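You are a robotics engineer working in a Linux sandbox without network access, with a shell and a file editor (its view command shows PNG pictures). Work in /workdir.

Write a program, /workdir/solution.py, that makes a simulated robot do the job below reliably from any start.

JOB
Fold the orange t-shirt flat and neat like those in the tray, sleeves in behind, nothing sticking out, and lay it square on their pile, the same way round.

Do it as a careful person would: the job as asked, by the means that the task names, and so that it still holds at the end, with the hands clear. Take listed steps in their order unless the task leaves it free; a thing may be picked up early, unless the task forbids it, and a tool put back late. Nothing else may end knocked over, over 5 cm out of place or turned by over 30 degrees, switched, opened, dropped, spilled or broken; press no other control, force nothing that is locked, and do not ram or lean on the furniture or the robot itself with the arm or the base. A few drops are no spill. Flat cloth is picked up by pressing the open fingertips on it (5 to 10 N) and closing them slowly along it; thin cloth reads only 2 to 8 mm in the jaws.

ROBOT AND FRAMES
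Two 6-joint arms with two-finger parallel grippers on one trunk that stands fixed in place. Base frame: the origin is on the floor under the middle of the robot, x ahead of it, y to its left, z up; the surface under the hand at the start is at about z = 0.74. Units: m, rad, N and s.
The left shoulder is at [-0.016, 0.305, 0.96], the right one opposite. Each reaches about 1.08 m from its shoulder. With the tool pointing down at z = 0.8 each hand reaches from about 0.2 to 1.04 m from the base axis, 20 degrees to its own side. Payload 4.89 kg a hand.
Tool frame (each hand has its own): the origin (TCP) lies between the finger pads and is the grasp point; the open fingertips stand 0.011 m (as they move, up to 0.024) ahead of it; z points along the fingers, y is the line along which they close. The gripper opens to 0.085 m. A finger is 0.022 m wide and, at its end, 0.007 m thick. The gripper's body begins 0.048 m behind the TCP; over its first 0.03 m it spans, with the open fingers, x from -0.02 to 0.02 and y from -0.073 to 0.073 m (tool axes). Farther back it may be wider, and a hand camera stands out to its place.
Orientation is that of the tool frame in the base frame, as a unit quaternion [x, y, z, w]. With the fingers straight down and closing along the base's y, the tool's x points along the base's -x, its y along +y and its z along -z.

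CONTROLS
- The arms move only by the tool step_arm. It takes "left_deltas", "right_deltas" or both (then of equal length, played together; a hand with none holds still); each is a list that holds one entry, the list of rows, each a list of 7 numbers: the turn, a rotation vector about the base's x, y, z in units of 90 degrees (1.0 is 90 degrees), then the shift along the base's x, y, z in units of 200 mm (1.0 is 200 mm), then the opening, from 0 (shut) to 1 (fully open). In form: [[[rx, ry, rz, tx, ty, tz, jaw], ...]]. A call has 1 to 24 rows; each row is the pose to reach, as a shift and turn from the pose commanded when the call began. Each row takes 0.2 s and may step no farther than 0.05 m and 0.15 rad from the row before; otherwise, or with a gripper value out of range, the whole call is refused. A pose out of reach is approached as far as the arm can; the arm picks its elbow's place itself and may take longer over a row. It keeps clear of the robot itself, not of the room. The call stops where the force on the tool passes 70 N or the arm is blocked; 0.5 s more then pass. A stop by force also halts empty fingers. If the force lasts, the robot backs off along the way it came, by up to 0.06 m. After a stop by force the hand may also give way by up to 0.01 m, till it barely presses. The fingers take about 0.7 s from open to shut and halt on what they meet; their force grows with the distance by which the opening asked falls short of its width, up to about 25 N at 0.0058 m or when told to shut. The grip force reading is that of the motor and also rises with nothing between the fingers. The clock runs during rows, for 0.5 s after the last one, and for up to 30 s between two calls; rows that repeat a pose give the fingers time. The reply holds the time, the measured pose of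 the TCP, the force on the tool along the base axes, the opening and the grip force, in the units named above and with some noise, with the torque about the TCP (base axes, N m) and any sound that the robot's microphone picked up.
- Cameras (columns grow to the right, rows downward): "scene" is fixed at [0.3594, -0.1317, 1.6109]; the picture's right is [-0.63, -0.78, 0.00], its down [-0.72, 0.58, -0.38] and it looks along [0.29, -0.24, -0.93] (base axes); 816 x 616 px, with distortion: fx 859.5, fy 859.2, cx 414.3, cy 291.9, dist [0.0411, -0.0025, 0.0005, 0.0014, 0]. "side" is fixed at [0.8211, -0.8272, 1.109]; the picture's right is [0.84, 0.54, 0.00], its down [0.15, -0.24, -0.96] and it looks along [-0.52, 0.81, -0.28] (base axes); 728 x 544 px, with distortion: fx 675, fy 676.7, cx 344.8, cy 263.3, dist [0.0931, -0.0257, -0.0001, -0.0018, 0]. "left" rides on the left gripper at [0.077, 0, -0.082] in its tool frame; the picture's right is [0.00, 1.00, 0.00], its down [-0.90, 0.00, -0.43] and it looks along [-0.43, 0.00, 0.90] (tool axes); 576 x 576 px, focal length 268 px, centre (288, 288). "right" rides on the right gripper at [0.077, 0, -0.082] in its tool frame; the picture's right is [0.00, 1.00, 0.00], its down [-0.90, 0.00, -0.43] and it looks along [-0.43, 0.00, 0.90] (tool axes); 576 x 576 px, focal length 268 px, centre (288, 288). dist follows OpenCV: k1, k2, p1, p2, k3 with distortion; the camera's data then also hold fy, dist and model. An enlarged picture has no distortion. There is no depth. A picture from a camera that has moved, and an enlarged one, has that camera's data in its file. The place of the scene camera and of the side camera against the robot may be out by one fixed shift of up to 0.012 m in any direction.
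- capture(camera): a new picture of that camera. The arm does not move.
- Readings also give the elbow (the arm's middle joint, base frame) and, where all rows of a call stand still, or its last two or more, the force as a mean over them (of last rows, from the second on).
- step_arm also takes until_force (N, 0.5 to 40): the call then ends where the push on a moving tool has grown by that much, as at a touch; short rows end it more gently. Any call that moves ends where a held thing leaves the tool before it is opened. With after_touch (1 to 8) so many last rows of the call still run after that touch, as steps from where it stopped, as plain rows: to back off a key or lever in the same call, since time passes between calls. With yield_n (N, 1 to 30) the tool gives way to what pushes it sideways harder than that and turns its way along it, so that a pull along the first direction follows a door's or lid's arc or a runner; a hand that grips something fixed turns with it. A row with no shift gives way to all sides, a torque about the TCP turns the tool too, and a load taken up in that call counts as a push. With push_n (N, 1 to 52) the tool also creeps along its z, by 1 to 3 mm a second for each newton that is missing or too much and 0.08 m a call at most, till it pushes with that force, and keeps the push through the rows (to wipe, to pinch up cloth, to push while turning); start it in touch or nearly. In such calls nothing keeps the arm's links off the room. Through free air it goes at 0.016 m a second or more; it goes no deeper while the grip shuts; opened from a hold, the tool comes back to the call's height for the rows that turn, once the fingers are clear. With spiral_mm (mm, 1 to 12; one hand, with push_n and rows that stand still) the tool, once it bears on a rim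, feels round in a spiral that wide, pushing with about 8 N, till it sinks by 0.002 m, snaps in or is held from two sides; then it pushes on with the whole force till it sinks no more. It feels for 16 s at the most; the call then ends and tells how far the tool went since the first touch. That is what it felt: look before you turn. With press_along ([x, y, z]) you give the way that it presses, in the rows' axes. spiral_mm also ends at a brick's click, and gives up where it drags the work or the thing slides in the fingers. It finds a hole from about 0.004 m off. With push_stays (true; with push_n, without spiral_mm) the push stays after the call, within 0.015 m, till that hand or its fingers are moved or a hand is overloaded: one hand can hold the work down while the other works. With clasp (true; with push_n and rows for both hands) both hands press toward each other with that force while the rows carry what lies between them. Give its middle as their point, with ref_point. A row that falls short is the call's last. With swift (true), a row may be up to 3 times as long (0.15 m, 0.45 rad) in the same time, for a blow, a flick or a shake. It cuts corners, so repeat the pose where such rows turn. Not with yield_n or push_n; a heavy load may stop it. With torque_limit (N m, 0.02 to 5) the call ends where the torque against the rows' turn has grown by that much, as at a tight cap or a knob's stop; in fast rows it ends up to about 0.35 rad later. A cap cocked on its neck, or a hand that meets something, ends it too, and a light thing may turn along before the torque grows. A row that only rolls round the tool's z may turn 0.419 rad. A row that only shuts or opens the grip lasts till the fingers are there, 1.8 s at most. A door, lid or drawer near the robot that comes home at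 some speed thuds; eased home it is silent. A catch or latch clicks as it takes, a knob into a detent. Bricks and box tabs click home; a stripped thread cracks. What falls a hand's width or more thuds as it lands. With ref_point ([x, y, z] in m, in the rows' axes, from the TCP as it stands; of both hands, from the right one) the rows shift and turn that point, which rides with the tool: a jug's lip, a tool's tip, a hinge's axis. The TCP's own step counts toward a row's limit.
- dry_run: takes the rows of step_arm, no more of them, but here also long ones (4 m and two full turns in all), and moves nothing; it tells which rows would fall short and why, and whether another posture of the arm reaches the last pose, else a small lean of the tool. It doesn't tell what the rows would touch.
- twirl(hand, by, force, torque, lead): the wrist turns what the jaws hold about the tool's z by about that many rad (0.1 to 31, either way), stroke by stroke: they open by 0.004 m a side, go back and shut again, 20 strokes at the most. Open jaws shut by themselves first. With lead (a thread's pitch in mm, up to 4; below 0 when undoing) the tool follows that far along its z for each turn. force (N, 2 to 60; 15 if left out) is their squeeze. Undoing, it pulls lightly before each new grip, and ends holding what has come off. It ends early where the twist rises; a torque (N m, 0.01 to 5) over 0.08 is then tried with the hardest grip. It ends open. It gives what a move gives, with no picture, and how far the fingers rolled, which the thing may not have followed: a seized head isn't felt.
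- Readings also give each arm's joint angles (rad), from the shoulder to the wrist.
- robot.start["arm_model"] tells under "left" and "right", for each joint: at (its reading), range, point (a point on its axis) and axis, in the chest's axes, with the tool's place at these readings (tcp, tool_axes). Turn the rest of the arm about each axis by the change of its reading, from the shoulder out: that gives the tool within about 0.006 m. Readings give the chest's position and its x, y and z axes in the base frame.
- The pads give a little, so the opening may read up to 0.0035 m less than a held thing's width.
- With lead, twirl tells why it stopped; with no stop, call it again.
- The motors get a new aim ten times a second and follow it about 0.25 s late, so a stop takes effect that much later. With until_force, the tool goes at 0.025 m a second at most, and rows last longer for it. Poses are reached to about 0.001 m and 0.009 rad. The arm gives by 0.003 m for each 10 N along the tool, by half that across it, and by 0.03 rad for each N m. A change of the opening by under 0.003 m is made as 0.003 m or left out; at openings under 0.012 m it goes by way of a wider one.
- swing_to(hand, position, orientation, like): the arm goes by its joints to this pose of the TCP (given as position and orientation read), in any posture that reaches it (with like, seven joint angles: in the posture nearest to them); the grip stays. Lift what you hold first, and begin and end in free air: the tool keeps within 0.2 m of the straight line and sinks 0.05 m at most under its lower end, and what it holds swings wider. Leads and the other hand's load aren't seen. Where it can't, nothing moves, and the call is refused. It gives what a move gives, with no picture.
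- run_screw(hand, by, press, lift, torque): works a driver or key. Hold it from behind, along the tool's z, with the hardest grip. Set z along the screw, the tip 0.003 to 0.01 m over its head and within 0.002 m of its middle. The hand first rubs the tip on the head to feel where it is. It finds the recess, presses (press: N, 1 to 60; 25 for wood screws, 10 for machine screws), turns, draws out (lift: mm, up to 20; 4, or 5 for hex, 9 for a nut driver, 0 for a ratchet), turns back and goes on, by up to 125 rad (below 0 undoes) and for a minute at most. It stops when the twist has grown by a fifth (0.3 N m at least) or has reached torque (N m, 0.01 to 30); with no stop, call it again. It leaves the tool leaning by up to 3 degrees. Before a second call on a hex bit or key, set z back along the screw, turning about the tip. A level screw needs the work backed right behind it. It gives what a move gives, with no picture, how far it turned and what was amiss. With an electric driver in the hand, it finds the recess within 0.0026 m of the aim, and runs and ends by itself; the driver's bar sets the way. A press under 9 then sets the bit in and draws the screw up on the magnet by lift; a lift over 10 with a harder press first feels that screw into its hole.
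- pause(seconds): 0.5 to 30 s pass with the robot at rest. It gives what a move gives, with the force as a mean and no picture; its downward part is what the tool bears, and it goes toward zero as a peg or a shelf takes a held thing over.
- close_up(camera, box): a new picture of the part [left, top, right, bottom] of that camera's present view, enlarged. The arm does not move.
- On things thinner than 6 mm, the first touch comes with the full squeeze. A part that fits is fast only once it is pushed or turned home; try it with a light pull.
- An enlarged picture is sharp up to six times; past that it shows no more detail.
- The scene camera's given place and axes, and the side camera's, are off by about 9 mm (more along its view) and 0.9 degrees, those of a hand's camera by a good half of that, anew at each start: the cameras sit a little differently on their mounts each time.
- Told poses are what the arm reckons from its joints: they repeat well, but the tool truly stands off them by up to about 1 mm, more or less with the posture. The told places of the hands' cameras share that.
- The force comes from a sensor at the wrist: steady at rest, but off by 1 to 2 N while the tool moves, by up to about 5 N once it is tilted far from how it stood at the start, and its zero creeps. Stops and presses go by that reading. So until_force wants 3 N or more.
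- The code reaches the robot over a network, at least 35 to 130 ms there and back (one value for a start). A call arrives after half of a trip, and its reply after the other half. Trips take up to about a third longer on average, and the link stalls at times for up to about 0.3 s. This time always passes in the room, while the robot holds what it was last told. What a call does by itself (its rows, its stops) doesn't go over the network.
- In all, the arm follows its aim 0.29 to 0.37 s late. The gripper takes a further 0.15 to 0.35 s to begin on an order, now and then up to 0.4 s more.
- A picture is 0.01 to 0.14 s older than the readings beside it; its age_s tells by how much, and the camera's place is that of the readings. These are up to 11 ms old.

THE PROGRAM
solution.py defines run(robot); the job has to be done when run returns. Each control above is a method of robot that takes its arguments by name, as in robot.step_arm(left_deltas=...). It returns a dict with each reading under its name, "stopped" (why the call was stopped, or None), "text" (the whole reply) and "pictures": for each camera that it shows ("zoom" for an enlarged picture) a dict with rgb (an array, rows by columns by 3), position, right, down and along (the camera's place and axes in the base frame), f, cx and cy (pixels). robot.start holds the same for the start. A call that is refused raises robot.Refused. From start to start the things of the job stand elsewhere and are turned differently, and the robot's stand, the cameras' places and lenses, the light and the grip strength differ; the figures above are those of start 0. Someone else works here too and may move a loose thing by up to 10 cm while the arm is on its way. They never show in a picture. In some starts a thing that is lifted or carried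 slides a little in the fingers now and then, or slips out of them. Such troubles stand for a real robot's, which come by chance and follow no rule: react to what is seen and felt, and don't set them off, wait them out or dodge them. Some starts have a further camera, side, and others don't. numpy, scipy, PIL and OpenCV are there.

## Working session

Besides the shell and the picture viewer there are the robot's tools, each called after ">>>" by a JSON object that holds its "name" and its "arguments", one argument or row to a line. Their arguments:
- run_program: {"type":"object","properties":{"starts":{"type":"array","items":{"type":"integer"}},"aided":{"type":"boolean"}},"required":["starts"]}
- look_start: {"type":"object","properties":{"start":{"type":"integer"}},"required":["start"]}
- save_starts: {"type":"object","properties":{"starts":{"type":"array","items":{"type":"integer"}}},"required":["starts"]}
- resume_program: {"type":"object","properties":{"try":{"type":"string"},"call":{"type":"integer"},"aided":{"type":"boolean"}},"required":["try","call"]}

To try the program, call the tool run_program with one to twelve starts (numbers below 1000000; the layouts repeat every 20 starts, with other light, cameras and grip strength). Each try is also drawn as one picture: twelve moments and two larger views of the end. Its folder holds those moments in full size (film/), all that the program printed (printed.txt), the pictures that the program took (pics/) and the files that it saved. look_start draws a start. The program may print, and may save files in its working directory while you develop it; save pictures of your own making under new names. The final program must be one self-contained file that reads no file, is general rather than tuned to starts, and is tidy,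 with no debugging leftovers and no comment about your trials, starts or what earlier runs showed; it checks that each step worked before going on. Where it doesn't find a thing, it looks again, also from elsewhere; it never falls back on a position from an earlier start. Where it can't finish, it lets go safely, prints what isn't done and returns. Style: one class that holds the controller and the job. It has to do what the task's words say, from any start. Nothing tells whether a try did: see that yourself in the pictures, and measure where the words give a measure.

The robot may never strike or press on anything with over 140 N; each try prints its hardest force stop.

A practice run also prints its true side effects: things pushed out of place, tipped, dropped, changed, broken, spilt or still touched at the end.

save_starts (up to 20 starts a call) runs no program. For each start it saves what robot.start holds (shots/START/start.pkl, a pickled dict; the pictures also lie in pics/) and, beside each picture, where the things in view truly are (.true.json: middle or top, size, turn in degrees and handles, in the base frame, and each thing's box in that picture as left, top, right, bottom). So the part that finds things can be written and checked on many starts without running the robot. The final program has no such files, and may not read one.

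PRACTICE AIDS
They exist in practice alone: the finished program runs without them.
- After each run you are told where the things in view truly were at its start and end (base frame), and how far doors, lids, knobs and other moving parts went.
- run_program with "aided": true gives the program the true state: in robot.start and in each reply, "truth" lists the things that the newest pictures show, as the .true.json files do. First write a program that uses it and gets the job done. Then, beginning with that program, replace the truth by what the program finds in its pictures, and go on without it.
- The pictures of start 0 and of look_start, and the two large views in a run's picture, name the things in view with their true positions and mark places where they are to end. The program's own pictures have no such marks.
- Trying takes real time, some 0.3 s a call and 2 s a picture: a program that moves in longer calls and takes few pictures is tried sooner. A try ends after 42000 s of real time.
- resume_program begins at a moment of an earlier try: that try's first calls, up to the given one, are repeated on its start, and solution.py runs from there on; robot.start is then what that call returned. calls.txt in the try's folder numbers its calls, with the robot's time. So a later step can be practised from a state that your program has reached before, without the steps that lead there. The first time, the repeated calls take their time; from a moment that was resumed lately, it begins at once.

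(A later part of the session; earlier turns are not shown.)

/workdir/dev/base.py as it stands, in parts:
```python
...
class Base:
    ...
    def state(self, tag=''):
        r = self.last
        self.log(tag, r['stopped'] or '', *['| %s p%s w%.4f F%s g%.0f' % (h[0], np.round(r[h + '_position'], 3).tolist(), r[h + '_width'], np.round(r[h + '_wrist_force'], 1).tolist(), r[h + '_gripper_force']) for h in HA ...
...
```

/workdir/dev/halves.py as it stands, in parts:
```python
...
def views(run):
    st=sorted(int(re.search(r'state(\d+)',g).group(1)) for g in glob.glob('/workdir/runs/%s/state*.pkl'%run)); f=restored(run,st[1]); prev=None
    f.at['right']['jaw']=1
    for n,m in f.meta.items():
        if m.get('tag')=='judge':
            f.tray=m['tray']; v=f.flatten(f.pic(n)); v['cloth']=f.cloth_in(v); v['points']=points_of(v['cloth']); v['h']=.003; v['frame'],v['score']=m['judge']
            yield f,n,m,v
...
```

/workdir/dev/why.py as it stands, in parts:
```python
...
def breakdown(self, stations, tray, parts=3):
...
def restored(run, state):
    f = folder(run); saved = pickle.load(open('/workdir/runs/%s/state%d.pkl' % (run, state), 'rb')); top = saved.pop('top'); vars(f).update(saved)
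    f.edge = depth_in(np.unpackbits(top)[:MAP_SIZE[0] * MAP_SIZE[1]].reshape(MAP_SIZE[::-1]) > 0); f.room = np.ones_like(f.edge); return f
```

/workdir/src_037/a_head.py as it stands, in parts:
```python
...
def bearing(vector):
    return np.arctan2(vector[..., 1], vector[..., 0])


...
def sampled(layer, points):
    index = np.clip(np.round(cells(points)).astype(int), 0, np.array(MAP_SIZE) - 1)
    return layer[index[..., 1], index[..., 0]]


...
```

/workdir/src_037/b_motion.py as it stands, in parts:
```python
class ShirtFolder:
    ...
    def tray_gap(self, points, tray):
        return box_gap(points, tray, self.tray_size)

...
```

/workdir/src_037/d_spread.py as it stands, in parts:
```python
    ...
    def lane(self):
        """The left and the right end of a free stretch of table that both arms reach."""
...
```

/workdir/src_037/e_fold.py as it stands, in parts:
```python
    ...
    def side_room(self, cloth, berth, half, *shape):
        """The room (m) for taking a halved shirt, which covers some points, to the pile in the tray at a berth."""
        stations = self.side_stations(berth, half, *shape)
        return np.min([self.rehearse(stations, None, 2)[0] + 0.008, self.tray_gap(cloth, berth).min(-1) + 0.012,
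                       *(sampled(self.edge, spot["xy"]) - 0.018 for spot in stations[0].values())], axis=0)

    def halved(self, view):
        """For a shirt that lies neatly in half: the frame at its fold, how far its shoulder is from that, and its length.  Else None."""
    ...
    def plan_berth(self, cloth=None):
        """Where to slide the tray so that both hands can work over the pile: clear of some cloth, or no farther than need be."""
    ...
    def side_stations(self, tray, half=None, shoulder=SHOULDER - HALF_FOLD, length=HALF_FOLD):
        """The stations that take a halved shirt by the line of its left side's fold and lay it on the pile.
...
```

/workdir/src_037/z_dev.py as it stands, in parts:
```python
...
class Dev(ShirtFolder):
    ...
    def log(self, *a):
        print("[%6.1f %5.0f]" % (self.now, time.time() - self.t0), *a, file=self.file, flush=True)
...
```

View /workdir/view/a.png

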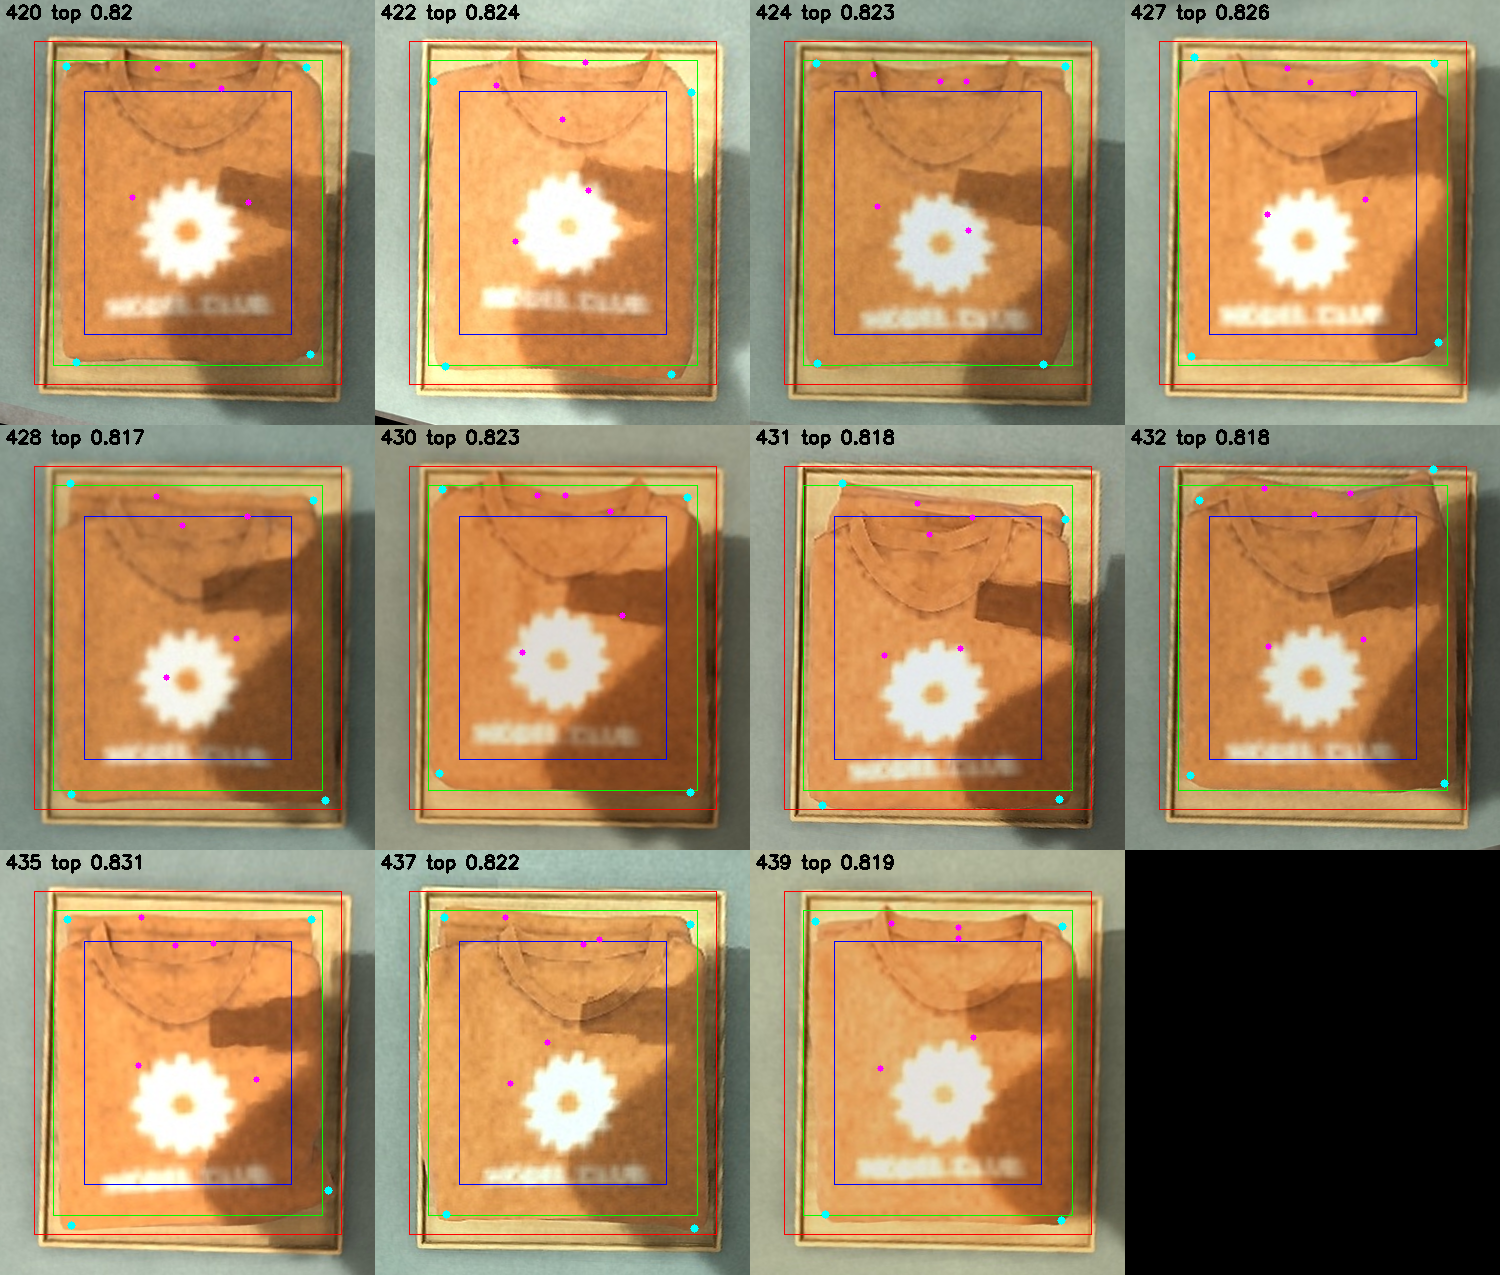

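```bash
cd /workdir && R=$(ls runs | grep ^037); PYTHONPATH=dev:$PYTHONPATH python3 dev/halves.py $R 2>&1 | cut -c1-200; grep -h "TUB\|CHOSE" runs/037_start423/log.txt | cut -c1-150 | head -24; SIZE=235 python3 dev/seq.py view/a.png 8 037_start423:0:24 037_start420:0:16 037_start437:3:8 037_start422:3:8
```

```text
420 107 OK  slope 0.01 std 0.0006 mid 0.237 len 0.248 sides [-0.183  0.179] edge [0.12 0.02] hem [[238, 164], [233, -170], [240, -5]] land (array([0.025, 0.004]), 1.5)
422 78 rej slope -0.03 std 0.0037 mid 0.024 len 0.406 sides [-0.173  0.152] edge [0.13 0.35] hem [[23, 155], [46, -154], [341, -4]] land (array([-0.39, -0.02]), -134.5)
422 86 OK  slope -0.04 std 0.0011 mid 0.228 len 0.255 sides [-0.175  0.175] edge [0.17 0.03] hem [[220, 149], [209, -188], [245, -21]] land (array([ 0.019, -0.008]), 1.9)
424 63 OK  slope 0.02 std 0.0005 mid 0.247 len 0.246 sides [-0.184  0.179] edge [0.18 0.05] hem [[192, 158], [233, -176], [227, 1]] land (array([ 0.02 , -0.001]), 0.1)
427 63 OK  slope -0.02 std 0.0006 mid 0.248 len 0.251 sides [-0.198  0.185] edge [0.21 0.04] hem [[203, 178], [205, -160], [226, -3]] land (array([ 0.022, -0.008]), -0.2)
428 63 OK  slope -0.01 std 0.0006 mid 0.247 len 0.250 sides [-0.175  0.185] edge [0.08 0.14] hem [[198, 168], [219, -133], [219, 15]] land (array([0.016, 0.011]), 0.8)
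430 63 OK  slope -0.02 std 0.0005 mid 0.240 len 0.244 sides [-0.184  0.182] edge [0.13 0.02] hem [[226, 185], [227, -154], [234, -7]] land (array([ 0.021, -0.005]), 0.0)
431 63 OK  slope 0.02 std 0.0003 mid 0.250 len 0.256 sides [-0.186  0.18 ] edge [0.29 0.4 ] hem [[202, 165], [210, -166], [218, 7]] land (array([ 0.021, -0.004]), -0.3)
432 81 OK  slope 0.00 std 0.0008 mid 0.252 len 0.235 sides [-0.194  0.179] edge [0.03 0.14] hem [[181, 161], [176, -175], [218, 4]] land (array([ 0.022, -0.003]), -0.5)
435 81 OK  slope -0.01 std 0.0005 mid 0.247 len 0.249 sides [-0.186  0.202] edge [0.03 0.07] hem [[240, 158], [215, -158], [220, 5]] land (array([ 0.013, -0.005]), -0.6)
437 63 OK  slope -0.01 std 0.0004 mid 0.245 len 0.237 sides [-0.183  0.182] edge [0.2  0.03] hem [[194, 169], [212, -178], [223, -3]] land (array([ 0.02 , -0.011]), -0.1)
437 89 OK  slope 0.03 std 0.0004 mid 0.245 len 0.244 sides [-0.187  0.185] edge [0.02 0.03] hem [[240, 174], [235, -167], [217, -16]] land (array([ 0.019, -0.006]), -0.6)
439 97 OK  slope 0.02 std 0.0005 mid 0.243 len 0.242 sides [-0.184  0.173] edge [0.05 0.03] hem [[228, 170], [215, -155], [229, -16]] land (array([ 0.015, -0.003]), 0.5)
[  68.7    79] TUB [ 0.826 -0.145] 3.0 [0.306 0.236] ([0.824, -0.146, 0.782], 3.0)
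[  68.7    79] TUBGOAL [ 0.926 -0.925  0.   ]
[  70.3    81] TUB [ 0.826 -0.145] 2.9 [0.306 0.236] ([0.824, -0.146, 0.782], 3.0)
[  91.5   102] TUB [ 0.927 -0.923] 0.2 [0.303 0.235] ([0.923, -0.924, 0.782], 0.0)
[ 105.6   155] CHOSE nothing
[ 160.9   896] CHOSE nothing
[ 185.9  1114] CHOSE nothing
[ 228.0  1273] CHOSE nothing
[ 282.0  1696] CHOSE nothing
[ 305.7  1879] CHOSE nothing
[ 358.4  2147] CHOSE ends cost 1.48 from 164 end [ 0.36 -0.32] line 100 drag 190
[ 401.0  2616] CHOSE cuff and hem cost 2.36 from 136 end [ 0.44 -0.24] line 90 drag 180
[ 453.3  2871] CHOSE nothing
[ 506.8  3101] CHOSE nothing
[ 530.8  3200] CHOSE nothing
[ 583.1  3567] CHOSE nothing
[ 607.5  3721] CHOSE nothing
[ 661.0  4027] CHOSE ends cost 1.49 from 168 end [ 0.36 -0.32] line 100 drag 190
[ 700.2  4348] CHOSE cuff and hem cost 3.76 from 146 end [ 0.44 -0.24] line 90 drag 180
[ 754.1  4553] CHOSE nothing
[ 807.0  4753] CHOSE ends cost 1.57 from 169 end [ 0.36 -0.3 ] line 100 drag 190
[ 848.3  4984] CHOSE cuff and hem cost 3.93 from 67 end [ 0.44 -0.24] line 90 drag 180
[ 901.1  5197] CHOSE shoulder and shoulder cost 2.84 from 199 end [ 0.82 -0.2 ] line 100 drag 10
[ 953.4  5388] CHOSE hem and hem cost 2.77 from 99 end [ 0.44 -0.28] line 100 drag 190
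```

View /workdir/view/a.png

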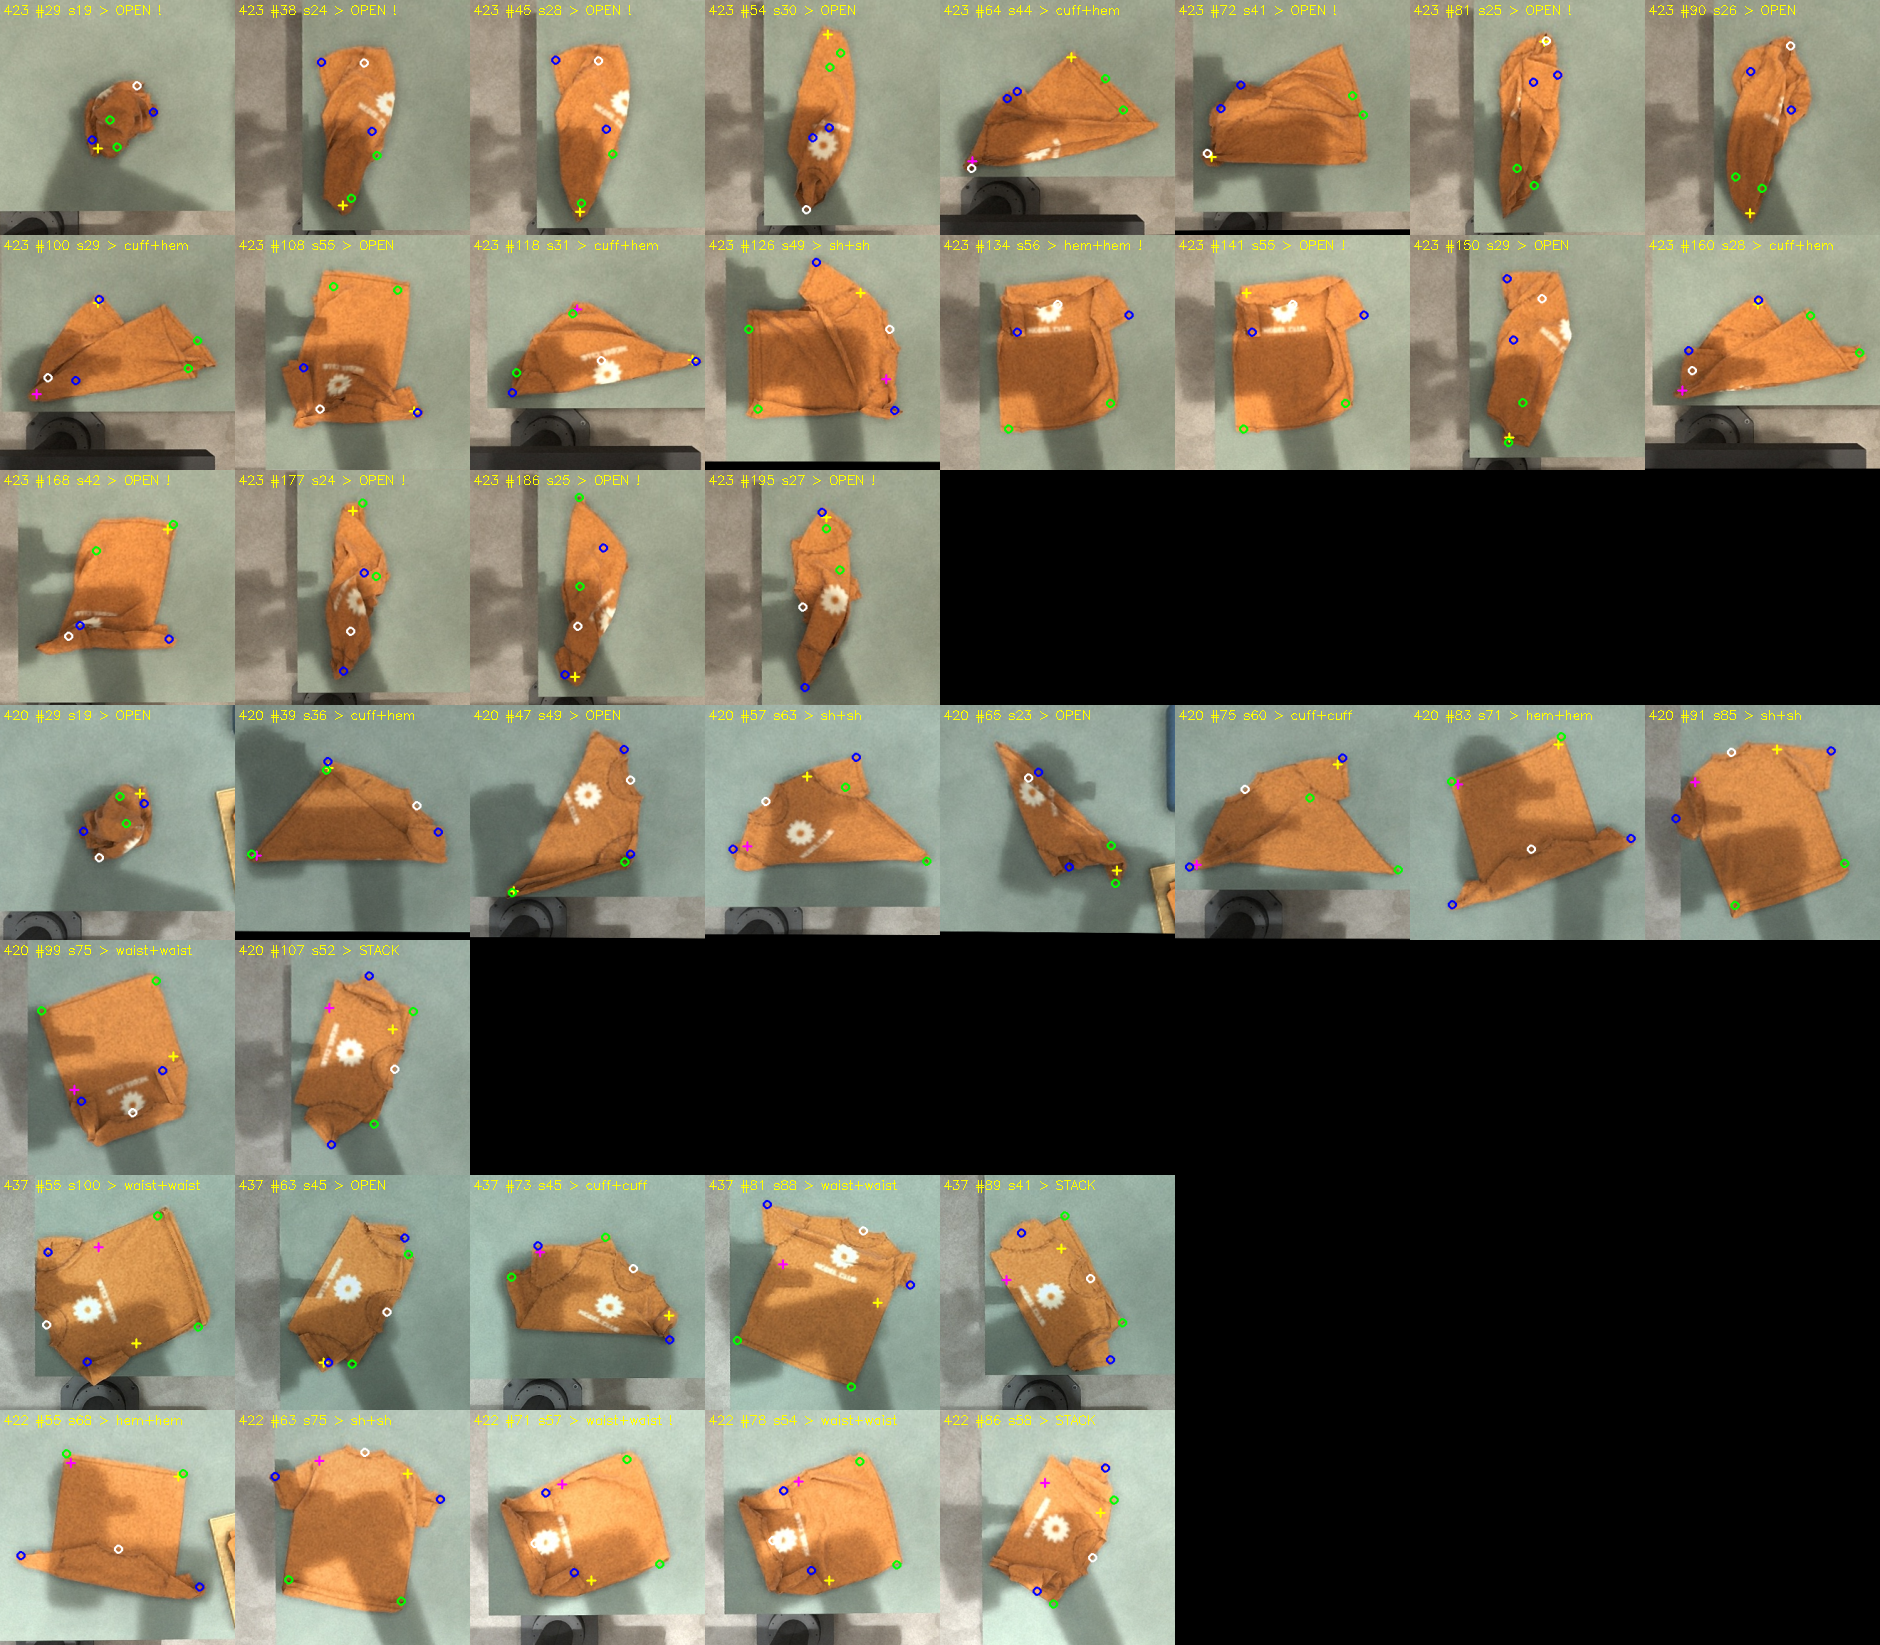

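```bash
cd /workdir && grep -B8 "160.9   896\] CHOSE nothing" runs/037_start423/log.txt | cut -c1-190; cat > dev/t7.py <<'EOF'
from halves import *
run='037_start437'
for f,n,m,v in views(run):
    if n==63:
        shape=f.halved(v); b=f.plan_berth(v['points']); print(shape,b,f.plan_berth(),f.side_room(v['points'],b,*shape),f.tray_gap(v['points'],b).min()); print(breakdown(f,f.side_stations(b,*shape),None))
        print([sampled(f.edge,s['xy']) for s in f.side_stations(b,*shape)[0].values()])
for run in sorted(os.listdir('/workdir/runs')):
    if run[:3] not in('037','036'): continue
    st=sorted(int(re.search(r'state(\d+)',g).group(1)) for g in glob.glob('/workdir/runs/%s/state*.pkl'%run)); f=restored(run,st[1]); l=f.lane(); print(run,np.round(l,2).tolist(),'%.0f'%np.degrees(bearing(l[0]-l[1])), re.findall(r'CHOSE ends cost (\S+) from (\S+)',open(f.dir+'/log.txt').read())[:3])
EOF
PYTHONPATH=dev:$PYTHONPATH python3 dev/t7.py; grep "CHOSE waist" runs/037_start437/log.txt
```

```text
[ 137.9   585]   #83 right_d,swift rows 5 dt 2.0  | r [0.562, -0.14, 1.261] w0.0851 F[0.1, -0.4, -0.1]
[ 140.7   587]   #85 right_d,swift rows 5 dt 2.8  | r [0.439, -0.698, 1.162] w0.0851 F[-0.2, -0.3, -0.4]
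[ 143.8   590]   #86 left_de,swift rows 7 dt 3.1  | l [0.514, -0.194, 0.925] w0.0381 F[-0.1, 0.3, 0.7]
[ 145.8   591]   #87 left_de rows 2 dt 2.0  | l [0.513, -0.195, 0.875] w0.0381 F[-0.3, 0.5, 0.4]
[ 150.9   638]   #88 left_de,until_f rows 6 dt 5.1  | l [0.513, -0.195, 0.768] w0.0381 F[-0.3, 0.3, 1.2]
[ 153.8   729]   #89 left_de,push_n,press_a rows 11 dt 2.9  | l [0.514, -0.195, 0.767] w0.0035 F[0.9, 0.2, 7.8]
[ 158.5   837]   #90 left_de,swift rows 19 dt 4.7  | l [0.332, -0.1, 0.87] w0.0032 F[-0.2, 0.0, 0.6]
[ 160.9   892]   #91 right_d,swift rows 7 dt 2.4  | r [0.799, -0.178, 1.162] w0.0851 F[-0.4, 0.1, 0.3]
[ 160.9   896] CHOSE nothing
(array([ 0.75919594,  0.01199725, -2.09571711]), np.float64(0.1808208260959501), np.float64(0.23709322660610205)) [ 0.65087501 -0.38599672 -0.46125671] [ 0.62220491 -0.41098895 -0.34125671] -0.009830888240824238 0.030992063854208468
room -0.018 ltilt@0.0 0.016 rtwist@7.0 -0.016 arms@0.0 -0.010 L17-R18
[np.float32(0.18), np.float32(0.31800002)]
036_start400 [[0.44, 0.01], [0.44, -0.45]] 90 [('2.36', '93'), ('3.84', '86'), ('2.35', '85')]
036_start401 [[0.44, 0.05], [0.44, -0.41]] 90 [('1.57', '87')]
036_start403 [[0.44, 0.01], [0.44, -0.45]] 90 [('2.75', '83')]
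036_start405 [[0.44, 0.01], [0.44, -0.45]] 90 [('2.24', '81'), ('1.76', '100')]
036_start406 [[0.44, 0.01], [0.44, -0.45]] 90 [('1.95', '95')]
036_start407 [[0.64, 0.07], [0.56, -0.39]] 80 [('1.49', '83'), ('1.50', '81'), ('1.47', '84')]
036_start409 [[0.48, 0.03], [0.48, -0.43]] 90 [('1.54', '95')]
036_start410 [[0.52, 0.05], [0.52, -0.41]] 90 [('2.98', '83'), ('2.99', '99'), ('4.11', '86')]
036_start413 [[0.48, 0.03], [0.48, -0.43]] 90 [('1.57', '86')]
036_start414 [[0.48, 0.03], [0.48, -0.43]] 90 [('1.52', '88')]
036_start416 [[0.48, 0.03], [0.48, -0.43]] 90 [('2.29', '94'), ('2.30', '82')]
036_start418 [[0.44, 0.01], [0.44, -0.45]] 90 [('1.57', '98'), ('1.57', '83')]
037_start420 [[0.44, 0.01], [0.44, -0.45]] 90 [('1.56', '92'), ('1.56', '86'), ('1.58', '87')]
037_start422 [[0.44, 0.03], [0.44, -0.43]] 90 [('1.43', '88')]
037_start423 [[0.33, -0.1], [0.79, -0.18]] 170 [('1.48', '164'), ('1.49', '168'), ('1.57', '169')]
037_start424 [[0.52, 0.05], [0.52, -0.41]] 90 [('1.59', '89')]
037_start427 [[0.58, 0.09], [0.58, -0.37]] 90 [('1.38', '95')]
037_start428 [[0.46, 0.03], [0.46, -0.43]] 90 [('1.46', '85')]
037_start430 [[0.52, 0.05], [0.52, -0.41]] 90 [('1.53', '87')]
037_start431 [[0.48, 0.03], [0.48, -0.43]] 90 [('1.59', '87')]
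037_start432 [[0.48, 0.03], [0.48, -0.43]] 90 [('1.46', '88'), ('1.46', '88')]
037_start435 [[0.48, 0.03], [0.48, -0.43]] 90 [('1.36', '80'), ('1.36', '79')]
037_start437 [[0.48, 0.03], [0.48, -0.43]] 90 [('1.51', '94'), ('1.52', '81')]
037_start439 [[0.44, 0.01], [0.44, -0.45]] 90 [('1.39', '89'), ('1.40', '92')]
[ 301.4  2012] CHOSE waist and waist cost 0.34 from 21 end [0.74 0.  ] line 150 drag 60
[ 489.1  3221] CHOSE waist and waist cost 0.53 from 68 end [0.5 0. ] line 30 drag 120
```

```bash
cd /workdir && ls && wc -l src/*.py && cat src/a_head.py
```

```text
dev
pics
runs
shots
solution.py
src
src_009
src_021
src_022
src_036
src_037
start0
view
   209 src/a_head.py
   301 src/b_motion.py
   321 src/c_vision.py
   227 src/d_spread.py
   341 src/e_fold.py
   140 src/x_base.py
    27 src/x_exp.py
   107 src/z_dev.py
  1673 total
"""Spread a crumpled t-shirt, fold it, and lay it on the pile in the tray.

The right hand's camera does the looking.  Its pictures are warped onto a map of the table, where
the shirt is matched with its flat pattern.  The tub is slid aside to make room.  The shirt is hung
from two corners and laid out again until it lies flat and face up, then hung by its waist and laid
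down in half, hem underneath.  The tray is slid within reach of both arms, and the shirt is hung by
one side and lowered onto the pile so that both sleeves turn in behind.  If it does not lie neatly
there it is taken off and folded anew.  Last, the tray and the tub are slid back to their places.
"""
import itertools

import cv2
import numpy as np
from scipy.optimize import least_squares
from scipy.spatial.transform import Rotation

HANDS = ("left", "right")
INWARD = {"left": -1.0, "right": 1.0}
OTHER = {"left": "right", "right": "left"}
QUARTER = np.pi / 2

# The arms (m).
UPPER_ARM, FOREARM, STRETCHED = 0.425, 0.392, 0.80
SIDE_STEP, WRIST, HAND = 0.134, 0.100, 0.266     # sideways offset, wrist link, wrist to fingertip
FINGERTIP = 0.024                                # shut fingertips ahead of the TCP
TOO_NEAR, TOO_FAR = 0.31, 1.075                  # a fingertip's distance from its arm's base
TWIST = 2.85                                     # how far a hand may turn against its arm (rad)
ARM_GAP = 0.008                                  # the least room between the two arms
TUB_RIM = 0.085                                  # the height of the tub's walls
TRANSIT = 0.16                                   # fingertips this high pass over all that is on the table

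# The map: rows run from far to near, columns from left to right.
CELL, FAR, LEFT, MAP_SIZE = 0.002, 1.35, 0.40, (850, 630)
ORANGE = 0.495                                   # the shirts are more vivid than this, the tray's wood less
BINS = 24                                        # directions that an edge is sorted into

# Half of the flat shirt, as (along from the hem, across from the middle).
HEM_AND_SIDE = [(0, 0), (0, 0.168), (0.27, 0.177)]
SLEEVE = [(0.27, 0.177), (0.255, 0.212), (0.335, 0.272), (0.42, 0.15)]
YOKE = [(0.42, 0.15), (0.462, 0.07), (0.475, 0.056), (0.464, 0.025), (0.464, 0)]
SEAMS = [[(0.016, 0), (0.016, 0.155)], [(0.285, 0.17), (0.325, 0.148), (0.37, 0.143), (0.41, 0.148)], [(0.449, 0), (0.452, 0.04)]]
PRINT = [(0.34, 0.025), (0.315, 0), (0.365, 0), (0.282, 0.01), (0.282, 0.03), (0.282, 0.05)]
BEYOND = [(-0.03, 0), (-0.03, 0.2), (0.17, 0.21), (0.2, 0.29), (0.33, 0.32), (0.45, 0.29), (0.5, 0.17), (0.505, 0)]
BODY = [(0, 0.05), (0, 0.168), (0.09, 0.17), (0.18, 0.174), (0.26, 0.2), (0.34, 0.21), (0.42, 0.16), (0.475, 0.056),
        (0.38, 0.06), (0.24, 0.06), (0.1, 0.06)]  # points on the shirt with its sleeves drooping
EMBLEM, LETTERING = 0.34, 0.281                  # how far along the two parts of the print are
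SHOULDER = 0.426                                 # how far along the upper end of a side fold is held
HALF_FOLD, SIDE_FOLD = 0.243, 0.1                # how far along the shirt is halved, and how far across its sides are turned under

# Where the shirt may be pinched: along, across, and the way that the fingers close.
GRIPS = {"hem": (0.018, 0.15, 0.8), "waist": (0.247, 0.148, 0.0), "cuff": (0.39, 0.2, 2.45), "shoulder": (0.416, 0.128, 2.05)}

# Pairs of grips that it may be hung by: whether they are on the same side, and how poorly that spreads it.
HOLDS = [("hem", "hem", -1, 0.0), ("hem", "cuff", 1, 0.3), ("shoulder", "shoulder", -1, 0.4), ("hem", "shoulder", 1, 0.5),
         ("cuff", "cuff", -1, 0.5), ("waist", "waist", -1, 0.0)]


def heading(angle):
    return np.stack([np.cos(angle), np.sin(angle)], -1)


def bearing(vector):
    return np.arctan2(vector[..., 1], vector[..., 0])


def wrap(angle, period=2 * np.pi):
    return (angle + period / 2) % period - period / 2


def length_of(vector):
    return np.linalg.norm(vector, axis=-1)


def lack(amount, wanted):
    return np.maximum(0.0, wanted - amount)


def grid(*axes):
    return np.stack(np.meshgrid(*axes, indexing="ij"), -1).reshape(-1, len(axes))


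def joined(xy, third):
    """Points with a height, or frames: points with an angle."""
    xy = np.asarray(xy, float)
    return np.concatenate([xy, np.broadcast_to(third, xy.shape[:-1])[..., None]], -1)


def placed(frame, points):
    """Points given as (along, across) in a frame (x, y, angle), as points on the table."""
    points = np.asarray(points, float)
    return frame[..., :2] + points[..., :1] * heading(frame[..., 2]) + points[..., 1:] * heading(frame[..., 2] + QUARTER)


def within(frame, points):
    """The reverse of placed."""
    offset = np.asarray(points) - frame[..., :2]
    return np.stack([np.sum(offset * heading(frame[..., 2] + turn), -1) for turn in (0, QUARTER)], -1)


def shifted(frame, along=0.0, across=0.0, turn=0.0):
    return joined(placed(frame, (along, across)), frame[..., 2] + turn)


def between(right, left):
    """The frame midway between two points that points from the first to the second."""
    right, left = np.asarray(right), np.asarray(left)
    return joined((right + left) / 2, QUARTER + wrap(bearing(left - right) - QUARTER))


def abreast(frame, hold, h, lean=0.0, **rest):
    """A station with both hands on a frame that points from the right one to the left one, leaning to its left."""
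    return {hand: dict(rest, xy=placed(frame, (-INWARD[hand] * hold["half"], 0)), h=h, yaw=frame[..., 2] + hold["twist"][hand],
                       lean=placed(frame * (0, 0, 1), (-INWARD[hand] * hold["splay"], lean))) for hand in HANDS}


def mirrored(half):
    return np.array(list(half) + [(u, -v) for u, v in reversed(half)])


def grip_of(name, side):
    """A grip on one side of the pattern, as (along, across, closing)."""
    return np.multiply(GRIPS[name], (1, side, side))


def rectangle(size):
    return np.array([(1, 1), (1, -1), (-1, -1), (-1, 1)]) * size / 2


def box_gap(points, frame, size):
    """How far points lie outside a rectangle, or inside it if below 0."""
    beyond = abs(within(frame, points)) - size / 2
    return length_of(np.maximum(beyond, 0)) + np.minimum(beyond.max(-1), 0)


def refined(path, parts):
    """A path along the first axis, with each of its legs cut into so many parts."""
    legs = np.moveaxis(np.linspace(path[:-1], path[1:], parts, endpoint=False), 0, 1)
    return np.concatenate([legs.reshape(-1, *path.shape[1:]), path[-1:]])


def probes(line, sides=(1, -1), step=0.016):
    """Rows of (along, across, outward angle), evenly spaced on a line of the pattern."""
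    rows = [(*point, bearing(np.subtract(b, a)) + QUARTER) for a, b in zip(line, line[1:])
            for point in np.linspace(a, b, 2 * max(1, round(length_of(np.subtract(b, a)) / step)) + 1)[1::2]]
    return np.vstack([np.multiply(rows, (1, side, side)) for side in sides])


def cells(points):
    """Map coordinates (column, row) of points on the table."""
    return (np.array([LEFT, FAR]) - np.asarray(points)[..., ::-1]) / CELL


def points_of(mask):
    return np.column_stack([FAR - rows * CELL, LEFT - columns * CELL])


def drawn(polygon):
    mask = np.zeros(MAP_SIZE[::-1], np.uint8)
    return cv2.fillPoly(mask, [np.round(cells(polygon) * 8).astype(np.int32)], 1, shift=3) > 0


def disc(centre, radius):
    return drawn(centre + radius * heading(np.arange(0, 2 * np.pi, 0.2)))


def sampled(layer, points):
    index = np.clip(np.round(cells(points)).astype(int), 0, np.array(MAP_SIZE) - 1)
    return layer[index[..., 1], index[..., 0]]


def morphed(mask, operation, radius):
    size = 2 * max(1, round(radius / CELL)) + 1
    return cv2.morphologyEx(mask.astype(np.uint8), operation, cv2.getStructuringElement(cv2.MORPH_ELLIPSE, (size, size))) > 0


def rim_of(mask):
    return mask & ~morphed(mask, cv2.MORPH_ERODE, CELL)


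def patches(mask):
    """The outlines of a mask's patches, the largest first."""
    outlines = cv2.findContours(mask.astype(np.uint8), cv2.RETR_EXTERNAL, cv2.CHAIN_APPROX_SIMPLE)[0]
    return sorted(outlines, key=cv2.contourArea, reverse=True)


def filled(outlines):
    return cv2.drawContours(np.zeros(MAP_SIZE[::-1], np.uint8), outlines, -1, 1, cv2.FILLED) > 0


def largest(mask):
    """The largest patch of a mask, with its holes filled."""
    return filled(patches(mask)[:1])


def hulls(outlines):
    return filled([cv2.convexHull(outline) for outline in outlines])


def depth_in(mask):
    """Each cell's distance from the rim of a mask, negative outside."""
    inside, outside = (cv2.distanceTransform(m.astype(np.uint8), cv2.DIST_L2, 5) for m in (mask, ~mask))
    return np.clip((inside - outside) * CELL, -1, 1)


def area(mask):
    return np.count_nonzero(mask) * CELL ** 2
```

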